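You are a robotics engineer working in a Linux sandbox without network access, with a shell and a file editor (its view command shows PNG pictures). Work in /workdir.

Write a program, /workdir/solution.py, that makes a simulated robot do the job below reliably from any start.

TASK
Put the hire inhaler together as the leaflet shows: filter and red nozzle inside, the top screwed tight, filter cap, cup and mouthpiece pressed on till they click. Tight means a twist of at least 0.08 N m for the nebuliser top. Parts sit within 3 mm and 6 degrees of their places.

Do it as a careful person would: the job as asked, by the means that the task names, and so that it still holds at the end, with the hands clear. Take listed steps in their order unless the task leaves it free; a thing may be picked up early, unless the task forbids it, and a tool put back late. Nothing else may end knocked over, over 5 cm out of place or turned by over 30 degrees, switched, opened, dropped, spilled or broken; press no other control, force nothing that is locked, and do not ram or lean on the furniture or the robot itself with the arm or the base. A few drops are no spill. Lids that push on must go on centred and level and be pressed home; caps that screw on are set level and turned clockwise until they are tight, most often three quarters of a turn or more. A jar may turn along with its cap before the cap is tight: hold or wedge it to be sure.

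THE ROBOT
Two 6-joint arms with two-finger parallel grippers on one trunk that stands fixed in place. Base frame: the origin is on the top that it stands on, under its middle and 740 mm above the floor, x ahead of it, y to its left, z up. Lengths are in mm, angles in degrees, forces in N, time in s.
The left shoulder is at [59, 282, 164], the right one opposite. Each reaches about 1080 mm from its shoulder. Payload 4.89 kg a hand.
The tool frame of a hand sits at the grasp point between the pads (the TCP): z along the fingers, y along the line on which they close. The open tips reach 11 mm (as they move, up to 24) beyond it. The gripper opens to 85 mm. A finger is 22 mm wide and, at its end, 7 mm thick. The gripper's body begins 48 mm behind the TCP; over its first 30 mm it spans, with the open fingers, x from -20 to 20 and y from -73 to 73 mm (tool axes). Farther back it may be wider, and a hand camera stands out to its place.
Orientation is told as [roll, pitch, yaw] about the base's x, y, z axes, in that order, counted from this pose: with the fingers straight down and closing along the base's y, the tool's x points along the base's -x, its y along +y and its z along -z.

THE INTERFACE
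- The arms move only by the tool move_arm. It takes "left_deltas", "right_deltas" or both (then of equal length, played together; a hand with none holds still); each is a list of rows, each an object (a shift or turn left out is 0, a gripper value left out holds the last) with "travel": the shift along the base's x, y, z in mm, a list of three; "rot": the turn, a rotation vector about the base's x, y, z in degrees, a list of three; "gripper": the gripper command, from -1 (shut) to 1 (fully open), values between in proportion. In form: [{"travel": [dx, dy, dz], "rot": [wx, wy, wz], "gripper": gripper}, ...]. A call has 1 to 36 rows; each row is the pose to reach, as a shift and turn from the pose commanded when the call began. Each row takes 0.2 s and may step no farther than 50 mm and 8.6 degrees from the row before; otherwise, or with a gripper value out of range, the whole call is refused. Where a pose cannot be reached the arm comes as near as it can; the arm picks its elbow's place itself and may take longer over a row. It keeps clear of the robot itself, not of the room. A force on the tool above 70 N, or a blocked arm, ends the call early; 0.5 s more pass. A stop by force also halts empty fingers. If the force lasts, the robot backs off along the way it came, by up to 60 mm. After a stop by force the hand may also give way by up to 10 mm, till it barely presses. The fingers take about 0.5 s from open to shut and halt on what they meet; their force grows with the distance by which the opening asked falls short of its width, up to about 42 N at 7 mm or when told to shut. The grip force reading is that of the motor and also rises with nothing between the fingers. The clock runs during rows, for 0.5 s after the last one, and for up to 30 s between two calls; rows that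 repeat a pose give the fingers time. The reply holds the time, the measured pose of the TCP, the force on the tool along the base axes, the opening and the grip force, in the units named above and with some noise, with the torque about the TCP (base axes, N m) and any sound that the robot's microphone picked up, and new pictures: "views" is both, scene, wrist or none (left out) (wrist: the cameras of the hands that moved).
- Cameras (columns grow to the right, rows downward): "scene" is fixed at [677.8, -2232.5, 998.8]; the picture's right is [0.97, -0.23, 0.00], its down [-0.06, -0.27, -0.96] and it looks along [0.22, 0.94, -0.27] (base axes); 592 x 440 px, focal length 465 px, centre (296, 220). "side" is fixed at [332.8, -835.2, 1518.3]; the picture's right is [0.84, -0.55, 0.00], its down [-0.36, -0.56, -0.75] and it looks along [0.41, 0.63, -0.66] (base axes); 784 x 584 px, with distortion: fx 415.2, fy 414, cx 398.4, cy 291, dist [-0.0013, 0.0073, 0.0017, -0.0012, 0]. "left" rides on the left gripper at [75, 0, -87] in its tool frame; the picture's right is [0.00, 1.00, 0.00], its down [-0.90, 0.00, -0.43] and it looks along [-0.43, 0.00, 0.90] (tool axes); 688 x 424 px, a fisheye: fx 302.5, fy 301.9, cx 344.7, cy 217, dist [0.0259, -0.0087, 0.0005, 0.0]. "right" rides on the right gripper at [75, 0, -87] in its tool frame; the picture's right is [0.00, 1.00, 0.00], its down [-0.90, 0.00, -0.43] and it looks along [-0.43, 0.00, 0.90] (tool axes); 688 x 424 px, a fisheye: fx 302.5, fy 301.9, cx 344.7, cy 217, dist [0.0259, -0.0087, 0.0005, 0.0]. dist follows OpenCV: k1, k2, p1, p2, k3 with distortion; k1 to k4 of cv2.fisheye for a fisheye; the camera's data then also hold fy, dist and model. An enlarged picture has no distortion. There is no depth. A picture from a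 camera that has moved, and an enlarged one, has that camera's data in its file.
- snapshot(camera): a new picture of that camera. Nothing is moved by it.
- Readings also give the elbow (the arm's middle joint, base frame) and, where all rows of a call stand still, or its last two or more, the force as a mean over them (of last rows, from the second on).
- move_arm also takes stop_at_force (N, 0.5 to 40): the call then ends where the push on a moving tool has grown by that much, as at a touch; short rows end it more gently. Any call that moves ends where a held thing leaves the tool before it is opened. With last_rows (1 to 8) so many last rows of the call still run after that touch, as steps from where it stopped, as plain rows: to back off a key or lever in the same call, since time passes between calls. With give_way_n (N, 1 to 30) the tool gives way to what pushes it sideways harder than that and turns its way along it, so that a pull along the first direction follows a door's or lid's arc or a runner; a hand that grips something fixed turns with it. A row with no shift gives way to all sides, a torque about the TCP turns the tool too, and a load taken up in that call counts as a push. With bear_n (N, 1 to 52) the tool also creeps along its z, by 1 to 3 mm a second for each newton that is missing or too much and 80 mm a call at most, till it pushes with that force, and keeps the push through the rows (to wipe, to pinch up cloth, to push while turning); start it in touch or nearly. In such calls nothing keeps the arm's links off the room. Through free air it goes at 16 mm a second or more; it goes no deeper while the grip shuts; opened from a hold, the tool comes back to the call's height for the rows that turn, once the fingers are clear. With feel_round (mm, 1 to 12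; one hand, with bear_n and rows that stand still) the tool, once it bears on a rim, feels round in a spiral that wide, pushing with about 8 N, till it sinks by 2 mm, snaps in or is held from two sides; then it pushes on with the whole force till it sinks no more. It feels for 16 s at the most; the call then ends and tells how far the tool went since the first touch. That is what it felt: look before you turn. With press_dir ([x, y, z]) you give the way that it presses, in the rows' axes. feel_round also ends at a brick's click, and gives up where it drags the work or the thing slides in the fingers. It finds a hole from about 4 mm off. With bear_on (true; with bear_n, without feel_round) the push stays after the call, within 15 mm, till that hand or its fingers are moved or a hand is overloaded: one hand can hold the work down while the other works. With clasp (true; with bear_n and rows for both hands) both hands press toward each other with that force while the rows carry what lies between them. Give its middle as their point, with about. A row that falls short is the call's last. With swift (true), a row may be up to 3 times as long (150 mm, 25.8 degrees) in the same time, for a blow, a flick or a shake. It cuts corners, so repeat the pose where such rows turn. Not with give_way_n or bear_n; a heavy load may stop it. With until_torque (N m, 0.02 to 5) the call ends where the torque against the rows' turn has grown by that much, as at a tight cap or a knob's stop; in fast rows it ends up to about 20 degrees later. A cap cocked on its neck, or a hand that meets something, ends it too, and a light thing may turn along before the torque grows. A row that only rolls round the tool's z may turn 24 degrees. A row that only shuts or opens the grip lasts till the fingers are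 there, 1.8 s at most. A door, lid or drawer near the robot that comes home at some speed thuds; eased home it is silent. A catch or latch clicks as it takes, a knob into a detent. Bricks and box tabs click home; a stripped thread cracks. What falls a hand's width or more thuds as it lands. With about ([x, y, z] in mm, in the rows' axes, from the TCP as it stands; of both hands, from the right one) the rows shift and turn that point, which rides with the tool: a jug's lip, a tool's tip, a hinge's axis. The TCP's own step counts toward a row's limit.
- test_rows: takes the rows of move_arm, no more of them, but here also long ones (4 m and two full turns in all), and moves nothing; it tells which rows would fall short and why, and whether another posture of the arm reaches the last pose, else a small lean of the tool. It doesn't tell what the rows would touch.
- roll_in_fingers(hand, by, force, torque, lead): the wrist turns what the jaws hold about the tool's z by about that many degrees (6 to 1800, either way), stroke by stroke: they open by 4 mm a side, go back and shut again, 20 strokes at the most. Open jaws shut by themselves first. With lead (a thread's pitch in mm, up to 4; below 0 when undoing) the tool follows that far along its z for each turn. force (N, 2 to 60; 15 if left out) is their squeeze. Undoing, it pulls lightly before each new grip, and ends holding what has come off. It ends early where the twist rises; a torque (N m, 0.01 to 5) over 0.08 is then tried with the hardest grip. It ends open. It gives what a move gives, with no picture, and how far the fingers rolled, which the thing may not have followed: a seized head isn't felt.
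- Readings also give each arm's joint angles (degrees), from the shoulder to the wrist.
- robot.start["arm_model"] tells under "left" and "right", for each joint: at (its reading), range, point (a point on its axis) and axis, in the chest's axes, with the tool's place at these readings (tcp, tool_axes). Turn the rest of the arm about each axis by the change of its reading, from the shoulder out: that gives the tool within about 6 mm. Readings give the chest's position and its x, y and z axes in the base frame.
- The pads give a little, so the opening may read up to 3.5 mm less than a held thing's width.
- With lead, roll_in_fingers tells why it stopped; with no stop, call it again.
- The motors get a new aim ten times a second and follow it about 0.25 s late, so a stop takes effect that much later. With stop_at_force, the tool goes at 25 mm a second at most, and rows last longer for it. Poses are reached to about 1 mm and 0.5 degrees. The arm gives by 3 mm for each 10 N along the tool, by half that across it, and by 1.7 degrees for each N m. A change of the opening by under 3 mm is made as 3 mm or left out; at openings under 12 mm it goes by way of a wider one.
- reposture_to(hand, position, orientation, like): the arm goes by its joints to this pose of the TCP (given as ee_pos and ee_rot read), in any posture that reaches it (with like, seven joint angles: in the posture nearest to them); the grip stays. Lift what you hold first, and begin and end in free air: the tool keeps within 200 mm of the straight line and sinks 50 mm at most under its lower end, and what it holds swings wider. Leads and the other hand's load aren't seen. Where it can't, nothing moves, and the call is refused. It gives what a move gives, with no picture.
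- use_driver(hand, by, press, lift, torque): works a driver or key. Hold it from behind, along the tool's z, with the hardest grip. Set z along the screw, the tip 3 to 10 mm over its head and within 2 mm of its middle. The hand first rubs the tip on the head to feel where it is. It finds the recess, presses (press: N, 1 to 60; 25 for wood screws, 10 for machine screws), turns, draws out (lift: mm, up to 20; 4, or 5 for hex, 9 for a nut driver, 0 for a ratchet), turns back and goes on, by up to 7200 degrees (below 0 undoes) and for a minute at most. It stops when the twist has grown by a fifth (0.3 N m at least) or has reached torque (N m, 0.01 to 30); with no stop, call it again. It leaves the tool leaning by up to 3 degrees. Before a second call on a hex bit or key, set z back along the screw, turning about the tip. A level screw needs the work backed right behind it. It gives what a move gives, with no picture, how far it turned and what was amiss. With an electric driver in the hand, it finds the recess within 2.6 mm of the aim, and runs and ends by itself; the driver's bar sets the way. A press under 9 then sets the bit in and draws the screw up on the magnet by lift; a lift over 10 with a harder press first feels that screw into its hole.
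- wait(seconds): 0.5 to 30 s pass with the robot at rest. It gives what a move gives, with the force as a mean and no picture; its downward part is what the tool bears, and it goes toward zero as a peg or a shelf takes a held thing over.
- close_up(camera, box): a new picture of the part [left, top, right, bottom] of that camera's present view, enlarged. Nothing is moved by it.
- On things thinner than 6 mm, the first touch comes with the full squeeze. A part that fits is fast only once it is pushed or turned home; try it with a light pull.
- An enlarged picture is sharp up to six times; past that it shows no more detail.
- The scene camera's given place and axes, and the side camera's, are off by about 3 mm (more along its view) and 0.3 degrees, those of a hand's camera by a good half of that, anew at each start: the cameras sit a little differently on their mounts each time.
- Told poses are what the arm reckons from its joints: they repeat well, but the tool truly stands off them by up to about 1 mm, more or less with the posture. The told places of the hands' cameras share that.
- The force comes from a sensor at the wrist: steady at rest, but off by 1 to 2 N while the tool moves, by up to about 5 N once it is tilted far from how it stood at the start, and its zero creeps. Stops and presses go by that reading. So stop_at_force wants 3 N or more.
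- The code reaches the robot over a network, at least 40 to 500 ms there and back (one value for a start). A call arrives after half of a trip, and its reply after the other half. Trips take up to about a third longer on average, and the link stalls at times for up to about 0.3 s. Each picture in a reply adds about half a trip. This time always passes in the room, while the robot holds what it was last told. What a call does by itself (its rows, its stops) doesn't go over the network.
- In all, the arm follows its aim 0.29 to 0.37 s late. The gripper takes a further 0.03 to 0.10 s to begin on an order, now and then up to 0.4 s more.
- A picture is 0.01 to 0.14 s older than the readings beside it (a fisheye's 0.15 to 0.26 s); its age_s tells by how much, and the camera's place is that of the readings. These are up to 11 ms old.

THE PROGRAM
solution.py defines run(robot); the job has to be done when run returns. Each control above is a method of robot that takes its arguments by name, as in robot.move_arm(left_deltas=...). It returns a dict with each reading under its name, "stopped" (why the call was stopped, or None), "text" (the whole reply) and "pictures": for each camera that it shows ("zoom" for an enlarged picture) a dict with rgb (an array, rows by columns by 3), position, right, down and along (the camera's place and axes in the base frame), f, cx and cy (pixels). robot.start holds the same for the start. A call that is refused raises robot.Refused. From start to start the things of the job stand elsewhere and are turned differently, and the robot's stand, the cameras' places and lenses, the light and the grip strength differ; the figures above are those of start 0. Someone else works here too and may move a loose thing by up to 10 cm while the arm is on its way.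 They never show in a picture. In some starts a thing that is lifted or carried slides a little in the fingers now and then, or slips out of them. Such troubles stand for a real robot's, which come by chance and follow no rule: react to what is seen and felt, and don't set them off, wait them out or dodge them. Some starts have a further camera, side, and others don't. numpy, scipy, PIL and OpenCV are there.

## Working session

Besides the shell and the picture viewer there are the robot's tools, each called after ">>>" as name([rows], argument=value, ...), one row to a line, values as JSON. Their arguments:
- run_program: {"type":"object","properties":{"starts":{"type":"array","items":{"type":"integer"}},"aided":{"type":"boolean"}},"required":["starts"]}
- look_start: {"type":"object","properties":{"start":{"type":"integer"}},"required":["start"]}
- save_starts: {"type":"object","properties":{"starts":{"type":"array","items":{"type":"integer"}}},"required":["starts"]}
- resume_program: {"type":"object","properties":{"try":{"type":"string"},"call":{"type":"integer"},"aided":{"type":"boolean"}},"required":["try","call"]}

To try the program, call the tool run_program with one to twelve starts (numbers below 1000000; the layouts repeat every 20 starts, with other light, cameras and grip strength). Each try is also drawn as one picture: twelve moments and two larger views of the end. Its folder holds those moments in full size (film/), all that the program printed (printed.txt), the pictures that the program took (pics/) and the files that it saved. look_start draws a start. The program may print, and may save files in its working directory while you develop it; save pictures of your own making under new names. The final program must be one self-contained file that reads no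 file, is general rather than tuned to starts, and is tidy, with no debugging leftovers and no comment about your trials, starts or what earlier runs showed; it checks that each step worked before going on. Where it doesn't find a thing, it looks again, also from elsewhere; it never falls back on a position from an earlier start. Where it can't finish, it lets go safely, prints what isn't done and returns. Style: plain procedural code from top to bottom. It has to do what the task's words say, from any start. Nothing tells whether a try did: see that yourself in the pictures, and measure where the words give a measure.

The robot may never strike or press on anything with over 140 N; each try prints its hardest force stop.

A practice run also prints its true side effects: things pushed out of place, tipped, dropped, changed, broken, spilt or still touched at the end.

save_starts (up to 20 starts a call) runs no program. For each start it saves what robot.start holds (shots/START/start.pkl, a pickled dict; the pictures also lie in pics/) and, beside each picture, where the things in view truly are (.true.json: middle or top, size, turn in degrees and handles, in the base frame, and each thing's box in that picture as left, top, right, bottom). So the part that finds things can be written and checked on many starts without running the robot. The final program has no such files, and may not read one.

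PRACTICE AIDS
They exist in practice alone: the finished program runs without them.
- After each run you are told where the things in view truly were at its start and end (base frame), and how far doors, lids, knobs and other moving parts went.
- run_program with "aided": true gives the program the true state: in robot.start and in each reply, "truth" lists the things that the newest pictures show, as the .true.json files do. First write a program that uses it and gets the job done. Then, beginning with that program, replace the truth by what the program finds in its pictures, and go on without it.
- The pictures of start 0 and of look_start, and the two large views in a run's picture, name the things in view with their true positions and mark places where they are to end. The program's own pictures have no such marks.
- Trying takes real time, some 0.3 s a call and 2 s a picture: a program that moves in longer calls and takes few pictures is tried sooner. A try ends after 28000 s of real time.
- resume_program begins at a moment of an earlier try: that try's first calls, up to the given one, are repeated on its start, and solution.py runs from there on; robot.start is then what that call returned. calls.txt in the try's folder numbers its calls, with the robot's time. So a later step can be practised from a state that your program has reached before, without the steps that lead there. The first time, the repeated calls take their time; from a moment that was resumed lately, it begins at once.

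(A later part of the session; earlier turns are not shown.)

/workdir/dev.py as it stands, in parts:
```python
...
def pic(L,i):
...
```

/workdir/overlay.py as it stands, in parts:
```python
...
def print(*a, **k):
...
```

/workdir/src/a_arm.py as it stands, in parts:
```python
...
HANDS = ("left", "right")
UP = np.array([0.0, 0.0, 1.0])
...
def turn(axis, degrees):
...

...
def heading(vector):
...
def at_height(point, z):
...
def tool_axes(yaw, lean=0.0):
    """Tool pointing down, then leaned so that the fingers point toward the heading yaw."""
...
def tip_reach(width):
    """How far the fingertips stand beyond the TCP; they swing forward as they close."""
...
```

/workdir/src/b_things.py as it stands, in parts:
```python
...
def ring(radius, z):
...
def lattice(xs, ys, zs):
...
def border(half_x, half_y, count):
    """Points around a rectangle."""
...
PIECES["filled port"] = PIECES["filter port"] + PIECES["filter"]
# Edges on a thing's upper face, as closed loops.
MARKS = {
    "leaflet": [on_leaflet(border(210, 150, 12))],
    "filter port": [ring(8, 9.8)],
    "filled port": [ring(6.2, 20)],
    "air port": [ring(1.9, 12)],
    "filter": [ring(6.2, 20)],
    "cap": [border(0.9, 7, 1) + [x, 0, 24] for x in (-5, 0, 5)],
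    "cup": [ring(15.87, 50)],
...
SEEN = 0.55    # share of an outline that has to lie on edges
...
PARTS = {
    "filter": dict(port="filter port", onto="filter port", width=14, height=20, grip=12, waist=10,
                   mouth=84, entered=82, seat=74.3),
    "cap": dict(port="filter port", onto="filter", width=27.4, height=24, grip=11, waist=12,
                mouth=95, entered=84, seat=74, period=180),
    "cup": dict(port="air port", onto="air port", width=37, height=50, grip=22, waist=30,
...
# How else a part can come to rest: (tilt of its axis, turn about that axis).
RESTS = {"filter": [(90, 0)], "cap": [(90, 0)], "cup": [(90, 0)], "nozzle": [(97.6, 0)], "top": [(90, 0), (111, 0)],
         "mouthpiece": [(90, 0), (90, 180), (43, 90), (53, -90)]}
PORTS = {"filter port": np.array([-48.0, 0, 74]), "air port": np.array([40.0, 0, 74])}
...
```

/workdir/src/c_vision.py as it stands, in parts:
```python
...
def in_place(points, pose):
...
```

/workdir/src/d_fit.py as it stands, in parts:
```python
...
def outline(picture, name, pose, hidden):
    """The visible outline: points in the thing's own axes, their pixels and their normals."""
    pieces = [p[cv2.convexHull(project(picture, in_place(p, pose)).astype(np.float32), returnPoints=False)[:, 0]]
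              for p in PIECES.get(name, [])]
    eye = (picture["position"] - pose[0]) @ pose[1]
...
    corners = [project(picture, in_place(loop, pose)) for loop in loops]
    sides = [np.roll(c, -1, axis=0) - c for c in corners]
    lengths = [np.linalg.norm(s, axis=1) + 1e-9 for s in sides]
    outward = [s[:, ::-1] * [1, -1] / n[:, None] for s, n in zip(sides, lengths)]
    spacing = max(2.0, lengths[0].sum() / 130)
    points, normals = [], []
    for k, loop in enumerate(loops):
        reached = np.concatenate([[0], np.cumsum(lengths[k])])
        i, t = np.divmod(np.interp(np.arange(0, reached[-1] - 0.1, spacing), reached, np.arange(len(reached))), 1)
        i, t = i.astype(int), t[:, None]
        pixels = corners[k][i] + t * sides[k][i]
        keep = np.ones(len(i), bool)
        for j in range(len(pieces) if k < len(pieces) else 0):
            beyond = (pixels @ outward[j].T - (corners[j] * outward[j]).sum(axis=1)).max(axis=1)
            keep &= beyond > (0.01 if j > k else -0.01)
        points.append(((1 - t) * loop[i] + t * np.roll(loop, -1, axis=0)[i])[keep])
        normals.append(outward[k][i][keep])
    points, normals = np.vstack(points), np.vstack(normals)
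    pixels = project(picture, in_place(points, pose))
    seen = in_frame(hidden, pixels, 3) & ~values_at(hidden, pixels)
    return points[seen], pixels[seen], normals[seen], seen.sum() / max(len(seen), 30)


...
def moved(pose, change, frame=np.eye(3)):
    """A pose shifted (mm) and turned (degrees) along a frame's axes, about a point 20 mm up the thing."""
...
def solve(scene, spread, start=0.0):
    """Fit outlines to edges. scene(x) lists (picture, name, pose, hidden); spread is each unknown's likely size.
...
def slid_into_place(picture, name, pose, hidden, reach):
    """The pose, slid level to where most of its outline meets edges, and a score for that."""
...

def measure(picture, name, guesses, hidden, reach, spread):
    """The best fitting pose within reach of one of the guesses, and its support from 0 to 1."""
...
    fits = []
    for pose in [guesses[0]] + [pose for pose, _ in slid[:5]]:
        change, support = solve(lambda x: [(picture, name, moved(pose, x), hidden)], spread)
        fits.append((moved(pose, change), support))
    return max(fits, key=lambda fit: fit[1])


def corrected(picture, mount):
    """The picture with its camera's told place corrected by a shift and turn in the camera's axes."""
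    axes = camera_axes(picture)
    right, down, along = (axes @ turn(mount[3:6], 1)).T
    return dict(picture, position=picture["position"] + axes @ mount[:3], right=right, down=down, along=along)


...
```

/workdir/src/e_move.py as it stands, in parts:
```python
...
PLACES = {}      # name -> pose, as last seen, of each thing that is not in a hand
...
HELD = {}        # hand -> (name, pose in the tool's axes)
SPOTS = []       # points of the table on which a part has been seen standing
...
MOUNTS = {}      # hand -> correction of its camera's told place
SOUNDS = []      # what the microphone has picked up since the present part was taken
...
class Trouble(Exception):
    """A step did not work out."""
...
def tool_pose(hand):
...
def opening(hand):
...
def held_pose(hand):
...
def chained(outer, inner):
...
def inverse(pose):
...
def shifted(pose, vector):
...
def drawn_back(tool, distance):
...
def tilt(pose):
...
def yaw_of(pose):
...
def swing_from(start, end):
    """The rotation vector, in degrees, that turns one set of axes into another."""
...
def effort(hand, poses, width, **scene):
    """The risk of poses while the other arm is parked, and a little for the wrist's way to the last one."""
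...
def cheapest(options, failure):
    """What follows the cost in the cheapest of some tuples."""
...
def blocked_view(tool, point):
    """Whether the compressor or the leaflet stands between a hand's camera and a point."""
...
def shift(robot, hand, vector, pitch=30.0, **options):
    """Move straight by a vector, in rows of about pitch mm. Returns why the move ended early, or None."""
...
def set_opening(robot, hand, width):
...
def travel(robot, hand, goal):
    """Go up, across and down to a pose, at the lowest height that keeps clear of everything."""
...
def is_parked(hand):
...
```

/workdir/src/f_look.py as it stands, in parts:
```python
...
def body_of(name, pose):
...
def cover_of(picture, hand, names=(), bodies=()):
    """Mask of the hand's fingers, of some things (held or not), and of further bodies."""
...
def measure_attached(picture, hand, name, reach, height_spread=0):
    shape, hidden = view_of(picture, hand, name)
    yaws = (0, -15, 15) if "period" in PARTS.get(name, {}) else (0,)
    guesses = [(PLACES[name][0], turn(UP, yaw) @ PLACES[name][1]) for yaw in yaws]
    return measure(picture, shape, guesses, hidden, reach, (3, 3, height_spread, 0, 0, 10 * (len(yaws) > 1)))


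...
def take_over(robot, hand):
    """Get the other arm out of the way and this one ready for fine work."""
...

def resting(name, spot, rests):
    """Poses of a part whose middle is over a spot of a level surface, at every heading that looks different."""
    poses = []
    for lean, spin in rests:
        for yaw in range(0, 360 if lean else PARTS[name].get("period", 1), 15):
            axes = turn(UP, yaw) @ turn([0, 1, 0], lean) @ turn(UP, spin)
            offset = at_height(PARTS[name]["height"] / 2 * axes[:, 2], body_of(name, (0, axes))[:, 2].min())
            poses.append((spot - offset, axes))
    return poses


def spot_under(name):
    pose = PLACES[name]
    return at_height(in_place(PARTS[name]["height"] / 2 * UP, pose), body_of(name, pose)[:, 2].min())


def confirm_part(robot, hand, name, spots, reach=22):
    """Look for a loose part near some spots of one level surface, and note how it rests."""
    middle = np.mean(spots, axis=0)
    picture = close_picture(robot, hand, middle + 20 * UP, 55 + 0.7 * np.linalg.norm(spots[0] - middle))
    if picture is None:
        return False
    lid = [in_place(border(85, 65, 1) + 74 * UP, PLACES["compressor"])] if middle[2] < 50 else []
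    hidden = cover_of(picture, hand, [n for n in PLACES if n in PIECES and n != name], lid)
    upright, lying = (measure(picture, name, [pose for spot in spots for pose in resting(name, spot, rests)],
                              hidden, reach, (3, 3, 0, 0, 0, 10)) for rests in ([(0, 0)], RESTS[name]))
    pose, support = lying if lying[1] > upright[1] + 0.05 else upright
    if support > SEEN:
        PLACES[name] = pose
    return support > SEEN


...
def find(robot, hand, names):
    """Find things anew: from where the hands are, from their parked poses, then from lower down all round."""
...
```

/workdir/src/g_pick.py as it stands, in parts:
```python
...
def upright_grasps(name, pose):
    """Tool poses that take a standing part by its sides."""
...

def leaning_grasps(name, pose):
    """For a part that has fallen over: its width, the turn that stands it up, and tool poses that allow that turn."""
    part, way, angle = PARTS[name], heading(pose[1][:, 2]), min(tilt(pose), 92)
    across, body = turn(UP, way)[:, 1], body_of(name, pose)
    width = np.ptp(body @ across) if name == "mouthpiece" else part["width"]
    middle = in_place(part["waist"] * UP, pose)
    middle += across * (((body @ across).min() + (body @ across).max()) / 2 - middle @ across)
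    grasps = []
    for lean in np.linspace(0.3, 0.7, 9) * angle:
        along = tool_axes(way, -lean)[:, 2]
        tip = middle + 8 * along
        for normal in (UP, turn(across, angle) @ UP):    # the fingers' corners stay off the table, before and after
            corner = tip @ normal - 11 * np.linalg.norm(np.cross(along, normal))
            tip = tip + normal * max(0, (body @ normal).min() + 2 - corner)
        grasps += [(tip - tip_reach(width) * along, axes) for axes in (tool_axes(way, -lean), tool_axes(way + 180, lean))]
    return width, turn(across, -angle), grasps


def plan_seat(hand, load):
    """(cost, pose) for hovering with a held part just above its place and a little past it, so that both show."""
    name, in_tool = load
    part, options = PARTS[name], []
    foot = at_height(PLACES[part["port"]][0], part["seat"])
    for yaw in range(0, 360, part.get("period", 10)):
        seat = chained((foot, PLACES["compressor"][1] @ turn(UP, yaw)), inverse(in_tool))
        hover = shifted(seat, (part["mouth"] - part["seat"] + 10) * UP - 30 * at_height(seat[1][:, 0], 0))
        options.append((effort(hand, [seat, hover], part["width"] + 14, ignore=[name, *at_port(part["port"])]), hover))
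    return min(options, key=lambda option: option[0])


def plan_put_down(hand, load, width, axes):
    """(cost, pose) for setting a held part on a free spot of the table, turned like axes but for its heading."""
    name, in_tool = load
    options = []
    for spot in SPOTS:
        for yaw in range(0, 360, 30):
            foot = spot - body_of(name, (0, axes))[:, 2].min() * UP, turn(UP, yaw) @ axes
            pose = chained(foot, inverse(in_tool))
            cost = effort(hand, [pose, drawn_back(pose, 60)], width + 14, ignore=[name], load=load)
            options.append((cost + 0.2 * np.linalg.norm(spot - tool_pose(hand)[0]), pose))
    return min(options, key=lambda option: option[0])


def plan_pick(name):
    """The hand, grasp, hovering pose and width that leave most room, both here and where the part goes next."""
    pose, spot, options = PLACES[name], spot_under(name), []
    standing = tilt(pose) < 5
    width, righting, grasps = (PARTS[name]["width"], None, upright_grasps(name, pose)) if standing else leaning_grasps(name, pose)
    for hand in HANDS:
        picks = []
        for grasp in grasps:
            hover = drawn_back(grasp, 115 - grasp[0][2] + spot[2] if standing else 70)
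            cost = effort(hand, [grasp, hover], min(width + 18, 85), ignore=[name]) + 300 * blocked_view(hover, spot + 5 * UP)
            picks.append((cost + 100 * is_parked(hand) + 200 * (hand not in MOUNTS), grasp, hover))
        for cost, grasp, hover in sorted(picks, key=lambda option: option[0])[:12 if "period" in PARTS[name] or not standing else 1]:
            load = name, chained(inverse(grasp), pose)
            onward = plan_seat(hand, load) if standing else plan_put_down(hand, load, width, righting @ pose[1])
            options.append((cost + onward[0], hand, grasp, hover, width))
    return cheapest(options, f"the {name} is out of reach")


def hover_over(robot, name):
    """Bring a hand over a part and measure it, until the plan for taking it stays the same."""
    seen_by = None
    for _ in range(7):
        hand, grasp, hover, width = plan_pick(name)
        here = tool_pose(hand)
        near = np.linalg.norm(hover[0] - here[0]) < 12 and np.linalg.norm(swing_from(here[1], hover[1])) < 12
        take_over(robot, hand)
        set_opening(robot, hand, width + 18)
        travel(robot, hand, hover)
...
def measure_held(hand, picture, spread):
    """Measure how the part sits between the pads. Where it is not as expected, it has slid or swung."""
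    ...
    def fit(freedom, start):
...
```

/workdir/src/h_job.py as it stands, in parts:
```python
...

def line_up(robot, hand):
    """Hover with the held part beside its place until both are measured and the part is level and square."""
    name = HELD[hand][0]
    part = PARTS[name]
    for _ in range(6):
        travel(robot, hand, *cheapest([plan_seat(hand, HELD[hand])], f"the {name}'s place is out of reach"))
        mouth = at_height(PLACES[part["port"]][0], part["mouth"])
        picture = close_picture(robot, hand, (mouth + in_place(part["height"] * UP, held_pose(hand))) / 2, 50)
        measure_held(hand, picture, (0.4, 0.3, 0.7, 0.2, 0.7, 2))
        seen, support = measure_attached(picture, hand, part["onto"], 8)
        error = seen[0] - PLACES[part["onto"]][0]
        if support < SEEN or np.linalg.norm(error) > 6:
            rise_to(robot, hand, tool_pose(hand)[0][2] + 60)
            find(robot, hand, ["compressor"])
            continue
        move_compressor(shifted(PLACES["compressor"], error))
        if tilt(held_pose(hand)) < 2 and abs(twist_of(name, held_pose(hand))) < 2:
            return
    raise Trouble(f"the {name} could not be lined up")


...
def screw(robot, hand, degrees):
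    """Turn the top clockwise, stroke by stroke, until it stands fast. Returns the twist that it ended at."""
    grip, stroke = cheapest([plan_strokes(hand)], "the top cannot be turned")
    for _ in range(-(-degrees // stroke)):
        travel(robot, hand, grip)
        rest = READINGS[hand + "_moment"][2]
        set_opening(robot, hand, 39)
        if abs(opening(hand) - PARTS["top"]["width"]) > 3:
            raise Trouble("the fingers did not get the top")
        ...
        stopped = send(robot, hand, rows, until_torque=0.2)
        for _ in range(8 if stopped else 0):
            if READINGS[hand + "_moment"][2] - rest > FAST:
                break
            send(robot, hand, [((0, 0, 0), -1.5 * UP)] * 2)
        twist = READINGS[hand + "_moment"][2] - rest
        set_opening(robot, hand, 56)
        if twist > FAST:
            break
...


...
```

```bash
cd /workdir && cat > sub.py <<'E'
def sub(path, pairs):
    s=open(path).read()
    for a,b in pairs:
        assert s.count(a)==1,(path,a[:70],s.count(a))
        s=s.replace(a,b)
    open(path,'w').write(s)
def swap(path,start,end,new):
    s=open(path).read(); i=s.index(start); j=s.index(end,i+1) if end else len(s)
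    open(path,'w').write(s[:i]+new+s[j:])
E
python3 - <<'E'
from sub import *
sub('src/b_things.py',[
('''# Edges on a thing's upper face, as closed loops.''','''# Edges on a thing's upper face and, at height 0, on its underside, as closed loops.'''),
('''    "cap": [border(0.9, 7, 1) + [x, 0, 24] for x in (-5, 0, 5)],''','''    "cap": [border(0.9, 7, 1) + [x, 0, 24] for x in (-5, 0, 5)] + [ring(10.8, 0)],'''),
('''RESTS = {"filter": [(90, 0)], "cap": [(90, 0)], "cup": [(90, 0)], "nozzle": [(97.6, 0)], "top": [(90, 0), (111, 0)],
         "mouthpiece": [(90, 0), (90, 180), (43, 90), (53, -90)]}''','''RESTS = {"filter": [(90, 0)], "cap": [(90, 0), (180, 0)], "cup": [(90, 0), (180, 0)], "nozzle": [(97.6, 0)],
         "top": [(90, 0), (111, 0), (180, 0)], "mouthpiece": [(90, 0), (90, 180), (180, 0), (43, 90), (53, -90)]}'''),
])
sub('src/d_fit.py',[
('''    loops = pieces + [mark for mark in MARKS.get(name, []) if eye[2] - mark[0, 2] > 0.2 * np.linalg.norm(eye)]
''','''    marks = [mark for mark in MARKS.get(name, []) if len(mark) > 4 or pose[1][2, 2] > 0.9]    # slots only if upright
    loops = pieces + [mark for mark in marks if (eye[2] - mark[0, 2]) * np.sign(mark[0, 2] - 1) > 0.2 * np.linalg.norm(eye)]
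'''),
('''    spacing = max(2.0, lengths[0].sum() / 130)
''','''    spacing = max(2.0, 0.7 * picture["f"] / np.linalg.norm(eye))
'''),
])
swap('src/d_fit.py','def measure(','def corrected','''def evidence(picture, name, fit, hidden):
    """By how many points a fitted outline's supported part outweighs the rest."""
    return (fit[1] - 0.45) * max(len(outline(picture, name, fit[0], hidden)[0]), 30)


def measure(picture, name, guesses, hidden, reach, spread, frame=np.eye(3)):
    """The best fitting pose within reach of one of the guesses, and its support from 0 to 1."""
    slid = sorted((slid_into_place(picture, name, guess, hidden, reach) for guess in guesses), key=lambda s: -s[1])
    fits = []
    for pose in [guesses[0]] + [pose for pose, _ in slid[:6]]:
        change, support = solve(lambda x: [(picture, name, moved(pose, x, frame), hidden)], spread)
        fits.append((moved(pose, change, frame), support))
    return max(fits, key=lambda fit: evidence(picture, name, fit, hidden))


''')
sub('src/f_look.py',[
('''yaws = (0, -15, 15) if''','''yaws = (0, -5, 5, -10, 10, -15, 15, -20, 20) if'''),
('''range(0, 360 if lean else PARTS[name].get("period", 1), 15)''','''range(0, 360 if lean % 180 else PARTS[name].get("period", 1), 6)'''),
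('''    upright, lying = (measure(picture, name, [pose for spot in spots for pose in resting(name, spot, rests)],
                              hidden, reach, (3, 3, 0, 0, 0, 10)) for rests in ([(0, 0)], RESTS[name]))
    pose, support = lying if lying[1] > upright[1] + 0.05 else upright
''','''    fits = [measure(picture, name, [pose for spot in spots for pose in resting(name, spot, *rest)],
                    hidden, reach, (3, 3, 0, 0, 0, 10)) for rest in [(0, 0), *RESTS[name]]]
    pose, support = max(fits, key=lambda fit: evidence(picture, name, fit, hidden) * (1.2 if fit is fits[0] else 1))
'''),
])
swap('src/f_look.py','def resting(','def spot_under','''def resting(name, spot, lean, spin):
    """Poses of a part whose middle is over a spot of a level surface, at every heading that looks different."""
    poses = []
    for yaw in range(0, 360 if lean % 180 else PARTS[name].get("period", 1), 6):
        axes = turn(UP, yaw) @ turn([0, 1, 0], lean) @ turn(UP, spin)
        poses.append((spot - at_height(PARTS[name]["height"] / 2 * axes[:, 2], body_of(name, (0, axes))[:, 2].min()), axes))
    return poses


''')
swap('src/g_pick.py','def leaning_grasps','def plan_seat','''def leaning_grasps(name, pose):
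    """Ways to take a part that has fallen over, as (tool pose, width, its axes once it is turned toward upright).

    An upright tool can only carry it to where there is more room.
    """
    part, body, grasps = PARTS[name], body_of(name, pose), []
    ways = [heading(pose[1][:, 2])]
    if tilt(pose) > 170:
        ways = yaw_of(pose) + np.arange(0, 360, 180 if name == "mouthpiece" else 30)
    for way in ways:
        across = turn(UP, way)[:, 1]
        sideways = body @ across
        middle = in_place(part["waist"] * UP, pose)
        middle += across * ((sideways.min() + sideways.max()) / 2 - middle @ across)
        width = np.ptp(sideways) if name == "mouthpiece" else part["width"]
        for share in (0, 0.33, 0.39, 0.45, 0.5, 0.55, 0.61, 0.67):
            angle = min(tilt(pose), 92) * (share > 0)
            along = tool_axes(way, -share * angle)[:, 2]
            tip = middle + 8 * along
            for normal in (UP, turn(across, angle) @ UP):    # the fingers' corners stay off the table, before and after
                corner = tip @ normal - 11 * np.linalg.norm(np.cross(along, normal))
                tip = tip + normal * max(0, (body @ normal).min() + 2 - corner)
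            grasps += [((tip - tip_reach(width) * along, axes), width, turn(across, -angle) @ pose[1])
                       for axes in (tool_axes(way, -share * angle), tool_axes(way + 180, share * angle))]
    return grasps


''')
swap('src/g_pick.py','def plan_put_down',None,'''def plan_put_down(hand, load, width, axes):
    """(cost, pose) for setting a held part on a free spot of the table, turned like axes but for its heading."""
    name, in_tool = load
    options = []
    for spot in SPOTS:
        for yaw in range(0, 360, 30):
            rest = spot - body_of(name, (0, axes))[:, 2].min() * UP, turn(UP, yaw) @ axes
            pose = chained(rest, inverse(in_tool))
            cost = effort(hand, [pose, drawn_back(pose, 60)], width + 14, ignore=[name], load=load)
            options.append((cost + 0.2 * np.linalg.norm(spot - tool_pose(hand)[0]), pose, rest))
    if tilt((0, axes)) > 30:    # it will have to be taken again, with a leaning tool
        options = [(cost + min(effort(hand, [grasp], width + 18, ignore=[name]) for grasp, _, _ in leaning_grasps(name, rest)[4:14:4]),
                    pose, rest) for cost, pose, rest in options if cost < 3000]
    return min(options, key=lambda option: option[0], default=(np.inf, None))[:2]


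def plan_pick(name):
    """The way to take a part that leaves most room, both here and where it goes next.

    Returns the hand, its grasp and hovering poses, the width, and the axes to put a fallen part down with.
    """
    pose, spot, options = PLACES[name], spot_under(name), []
    standing = tilt(pose) < 5
    grasps = [(g, PARTS[name]["width"], None) for g in upright_grasps(name, pose)] if standing else leaning_grasps(name, pose)
    for hand in HANDS:
        picks = []
        for grasp, width, axes in grasps:
            upright = tilt(grasp) > 179
            hover = drawn_back(grasp, 115 - grasp[0][2] + spot[2] if upright else 70)
            cost = effort(hand, [grasp, hover], min(width + 18, 85), ignore=[name]) + 300 * blocked_view(hover, spot + 5 * UP)
            cost += 100 * is_parked(hand) + 200 * (hand not in MOUNTS) + 1200 * (upright and not standing)
            picks.append((cost, hand, grasp, hover, width, axes))
        for cost, *pick in sorted(picks, key=lambda option: option[0])[:12 if standing else 7]:
            load = name, chained(inverse(pick[1]), pose)
            if cost < min([np.inf] + [option[0] for option in options]):
                options.append((cost + (plan_seat(hand, load) if standing else plan_put_down(hand, load, *pick[3:]))[0], *pick))
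    return cheapest(options, f"the {name} is out of reach")


def hover_over(robot, name):
    """Bring a hand over a part and measure it, until the plan for taking it stays the same. Returns that plan."""
    seen_by = None
    for _ in range(7):
        hand, grasp, hover, width, axes = plan_pick(name)
        here = tool_pose(hand)
        near = np.linalg.norm(hover[0] - here[0]) < 20 and np.linalg.norm(swing_from(here[1], hover[1])) < 15
        take_over(robot, hand)
        set_opening(robot, hand, width + 18)
        travel(robot, hand, hover)
        if near and seen_by == hand:
            return hand, grasp, width, axes
        seen_by = hand if confirm_part(robot, hand, name, [spot_under(name)], 14) else None
        if not seen_by:
            find(robot, hand, [name])
    raise Trouble(f"the {name} could not be measured")


def put_down(robot, hand, axes):
    """Set the held part on the table, turned like axes but for its heading, and draw back."""
    name, width = HELD[hand][0], opening(hand)
    pose, = cheapest([plan_put_down(hand, HELD[hand], width, axes)], f"there is no room to put the {name} down")
    travel(robot, hand, shifted(pose, 30 * UP))
    shift(robot, hand, -40 * UP, 1.2, stop_at_force=3.5)
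    rest = chained(pose, HELD.pop(hand)[1])
    PLACES[name] = rest if tilt(rest) > 30 else (at_height(rest[0], 0), turn(UP, yaw_of(rest)))
    set_opening(robot, hand, width + 14)
    shift(robot, hand, -60 * tool_pose(hand)[1][:, 2], 10)


def pick(robot, name):
    """Lift a part upright, after standing it up if it has fallen over. Returns the hand."""
    for _ in range(5):
        hand, grasp, width, axes = hover_over(robot, name)
        if shift(robot, hand, grasp[0] - tool_pose(hand)[0], 4, stop_at_force=6):
            raise Trouble(f"the fingers met something beside the {name}")
        set_opening(robot, hand, 0)
        if abs(opening(hand) - width) > 3:
            raise Trouble(f"the fingers did not get the {name}")
        position, facing = chained(inverse(tool_pose(hand)), PLACES.pop(name))
        centring = 0 if width > 60 else position[1]    # the pads have pushed it to their middle
        HELD[hand] = name, (position - [0, centring, 0], facing)
        SOUNDS.clear()
        shift(robot, hand, 55 * UP, 10)
        if axes is None:
            return hand
        put_down(robot, hand, axes)
    raise Trouble(f"the {name} would not stand up")
''')
sub('src/h_job.py',[
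('''def line_up(''','''def measure_held(hand, picture):
    """Measure how the part sits between the pads; it may have slid or swung."""
    name, expected, frame = HELD[hand][0], held_pose(hand), tool_pose(hand)[1]
    spins = (0, -6, 6, -12, 12, -18, 18) if "period" in PARTS[name] else (0,)
    guesses = [moved(expected, np.array([0, 0, slide, 0, swing, spin]), frame)
               for slide, swing, spin in lattice((0, -4, 4, -8, 8, -12), (0, -8, 8), spins)]
    seen, support = measure(picture, name, guesses, cover_of(picture, hand), 7, (1.5, 1, 1.5, 0.3, 2, 3), frame)
    if support < SEEN:
        raise Trouble(f"the {name} could not be made out in the fingers")
    HELD[hand] = name, chained(inverse(tool_pose(hand)), seen)


def line_up('''),
('''measure_held(hand, picture, (0.4, 0.3, 0.7, 0.2, 0.7, 2))''','''measure_held(hand, picture)'''),
('''range(8 if stopped else 0)''','''range(16 if stopped else 0)'''),
('''-1.5 * UP)] * 2)''','''-0.75 * UP)] * 2)'''),
])
E
cat > t_held3.py <<'E'
from dev import *
import collections
R=collections.defaultdict(list)
for run in sorted(glob.glob('runs/019_*')):
    L=load(run[5:])
    for i,q in enumerate(L):
        f=[f for f in q['fits'] if f[3] is None]
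        if not f: continue
        p=pic(L,i); hand=q['hand']; name,ref=f[0][:2]
        if ref[0][2]<20: continue
        fr=tool_pose(hand)[1]; t=time.time()
        measure_held(hand,p); now=held_pose(hand)
        R[name].append((*((now[0]-ref[0])@fr),*(swing_from(ref[1],now[1])@fr)[1:],time.time()-t))
for n,r in R.items():
    r=np.array(r); print(n,len(r),'mean',r.mean(0),'sd',r.std(0),'max',np.abs(r).max(0))
E
python3 t_held3.py
```

```text
filter 11 mean [ 0.22 -0.01 -0.34 -0.02 -0.01  0.16] sd [0.75 0.04 1.2  0.37 0.07 0.01] max [1.27 0.1  1.92 0.62 0.14 0.17]
cap 12 mean [-0.05 -0.01  0.12  0.17 -0.01  1.36] sd [0.1  0.02 0.2  0.3  0.13 0.12] max [0.2  0.06 0.42 0.75 0.25 1.59]
cup 10 mean [ 0.   -0.   -0.   -0.   -0.03  0.3 ] sd [0.05 0.02 0.06 0.01 0.17 0.01] max [0.12 0.05 0.13 0.02 0.28 0.32]
nozzle 10 mean [ 0.09 -0.01 -0.19 -0.13 -0.06  0.17] sd [0.35 0.02 0.86 0.48 0.08 0.01] max [0.7  0.04 1.8  1.06 0.22 0.18]
top 10 mean [-0.01 -0.    0.01  0.01 -0.03  0.3 ] sd [0.07 0.02 0.16 0.16 0.39 0.02] max [0.12 0.04 0.22 0.26 0.64 0.35]
mouthpiece 11 mean [-0.01 -0.02 -0.04 -0.13  0.01  1.18] sd [0.34 0.05 0.25 0.26 0.03 0.09] max [0.8  0.11 0.53 0.83 0.06 1.32]
```

```bash
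cd /workdir && cat build.sh && wc -l src/*.py overlay.py && cat overlay.py
```

```text
cd /workdir; if [ "$1" = final ]; then cat src/*.py > solution.py; else cat src/*.py overlay.py $1 > solution.py; fi; python3 -m py_compile solution.py && wc -l solution.py
  131 src/a_arm.py
  102 src/b_things.py
  109 src/c_vision.py
  137 src/d_fit.py
  241 src/e_move.py
  252 src/f_look.py
  137 src/g_pick.py
  283 src/h_job.py
   80 overlay.py
 1472 total


# ================================================================ DEV OVERLAY
import pickle, time, traceback
np.set_printoptions(precision=1, suppress=True, linewidth=200)
_LOG = []; _TRUE = {}; _TXT = open('log.txt', 'w'); _SUM = []; _HOOK = [None]
_N = {'inhaler compressor':'compressor','air filter':'filter','nozzle insert':'nozzle','filter cap':'cap','medicine cup':'cup','nebuliser top':'top','mouthpiece':'mouthpiece','leaflet':'leaflet'}
def _p(*a): print(f"[{_R.n:3d} {READINGS.get('time_s',0):4.0f}s]", *a, file=_TXT, flush=True)
_print = print
def print(*a, **k):
    if not k: _p('PRINT', *a)
    _print(*a, **k)
class _Robot:
    def __init__(s, r): s.r = r; s.start = r.start; s.Refused = r.Refused; s.n = 0
    def __getattr__(s, k):
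        def call(**kw):
            r = _HOOK[0](s, k, kw) if _HOOK[0] else None
            return r or s.raw(k, kw)
        return call
    def raw(s, k, kw):
        s.n += 1
        r = getattr(s.r, k)(**kw)
        for t in r.get('truth') or []:
            n = _N.get(t['name'])
            if n and t['centre'][0] < 800:
                v = (*t['centre'], t['yaw'], t['tilt'])
                if n in _TRUE and np.abs(np.subtract(v, _TRUE[n])).max() > 1.5: _p('      TRUE', n, *(int(x) for x in v))
                _TRUE[n] = v
        for c, p in (r.get('pictures') or {}).items():
            q = {a: b for a, b in p.items() if a != 'rgb'}
            q.update(jpg=cv2.imencode('.jpg', p['rgb'], [cv2.IMWRITE_JPEG_QUALITY, 97, cv2.IMWRITE_JPEG_SAMPLING_FACTOR, cv2.IMWRITE_JPEG_SAMPLING_FACTOR_444])[1], call=s.n, hand=kw.get('camera'), truth=dict(_TRUE), fits=[],
                     state=pickle.dumps(dict(READINGS={a: b for a, b in READINGS.items() if a not in ('pictures', 'truth')}, PLACES=PLACES, ATTACHED=ATTACHED, HELD=HELD, MOUNTS=MOUNTS, PARKED=PARKED, SPOTS=SPOTS)))
            p['index'] = len(_LOG); _LOG.append(q)
        heard = [l for l in r['text'].splitlines() if l.startswith('heard')]
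        if heard or (r.get('stopped') and 'as much as was asked' not in r['stopped']): _p('   **', k, heard, (r.get('stopped') or '')[:90])
        return r
def _wrap(name, show):
    f = globals()[name]
    def g(*a, **k):
        r = f(*a, **k); show(r, *a, **k); return r
    globals()[name] = g
def _measure(r, picture, name, guesses, *a):
    _LOG[picture['index']]['fits'].append((name, r[0], r[1], guesses[0], a[1:]))
    _p(f"   pic {picture['index']} {name} {r[0][0]} d {r[0][0]-guesses[0][0]} yaw {yaw_of(r[0]):.1f} tilt {tilt(r[0]):.0f} sup {r[1]:.2f}")
_wrap('measure', _measure)
_wrap('calibrate', lambda r, robot, hand: _p('calibrated', hand, MOUNTS[hand].round(2).tolist(), PLACES['compressor'][0], round(yaw_of(PLACES['compressor']), 1), f'sup {_S[-1]:.2f}'))
_wrap('find_in_view', lambda r, robot, names: _p('found', ' '.join(f"{n} {PLACES[n][0].round().tolist()} {yaw_of(PLACES[n]):.0f}/{tilt(PLACES[n]):.0f}" for n in names if n not in r), 'MISSING' * bool(r), *r))
_wrap('take', lambda r, robot, name: _p('took', name, r, f"yaw {yaw_of(tool_pose(r))+180:.0f} lean {180-tilt(tool_pose(r)):.0f} w {opening(r)}"))
_wrap('put_down', lambda r, robot, hand, axes: _p('put down', hand, tool_pose(hand)[0], f"lean {180-tilt(tool_pose(hand)):.0f}"))
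_wrap('inspect', lambda r, robot, hand: _p('inspected', hand, PLACES['compressor'][0], f"{yaw_of(PLACES['compressor']):.1f}", *(f"{n} {twist_of(n, PLACES[n]):.1f}" for n in ('cap', 'mouthpiece') if n in ATTACHED)))
_wrap('turn_square', lambda r, robot, hand, name: (_p('turned square', name), _SUM.append('squared ' + name)))
_S = []
_wrap('solve', lambda r, *a: _S.append(r[1]))
_wrap('cheapest', lambda r, options, failure: _p(f"   plan {min(o[0] for o in options):.0f}", failure[:30]))
_mh = measure_held
def measure_held(hand, picture, spread):
    _S.clear(); n = HELD[hand][0]; before = held_pose(hand); fr = tool_pose(hand)[1]
    try: _mh(hand, picture, spread)
    finally:
        now = held_pose(hand); _LOG[picture['index']]['fits'].append((n, now, max(_S), None, None))
        _p(f"   pic {picture['index']} held", n, 'LOOSE' * (len(_S) > 1), (now[0] - before[0]) @ fr, swing_from(before[1], now[1]) @ fr, 'at', now[0], f"tilt {tilt(now):.1f} sup {_S[0]:.2f} {max(_S):.2f}")
_F = []
_wrap('send', lambda r, robot, hand, rows, **k: _F.append((tool_pose(hand)[0][2], *READINGS[hand + '_wrist_force'], READINGS[hand + '_moment'][2], r, k)))
def _bear(r, robot, hand, force, **k):
    base = (held_pose(hand)[0][2] - tool_pose(hand)[0][2]) if hand in HELD else -tip_reach(opening(hand)) - PARTS[ATTACHED[-1]]['height']
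    _p('   bear', HELD[hand][0] if hand in HELD else ATTACHED[-1], force, k, 'grip' if hand in HELD else 'tips', ' '.join(f"{f[0]+base:.1f}:{f[3]:.0f}({np.hypot(f[1],f[2]):.0f})" for f in _F[-2:]))
_wrap('bear', _bear)
_screw = screw
def screw(robot, hand, d):
    _F.clear(); r = _screw(robot, hand, d); _SUM.append(f'twist {r:.2f}')
    _p('   screw', hand, plan_strokes(hand)[2], round(r, 2), ' '.join(f"{f[3]:.0f}({np.hypot(f[1],f[2]):.0f})N/{f[4]:.2f}{'!' * bool(f[5])}" for f in _F if f[6] or abs(f[4]) > 0.1)); return r
_wrap('plan_hold', lambda r: _p('   hold', r[0], round(heading(r[1][1][:, 2]))))
_run = run
def run(robot):
    global _R
    _R = _Robot(robot); t = time.time()
    try: _run(_R)
    except Exception: print(traceback.format_exc())
    print(*_SUM, f"| {READINGS.get('time_s',0):.0f}s cpu {time.process_time():.0f}")
    pickle.dump(_LOG, open('log.pkl', 'wb'))
```

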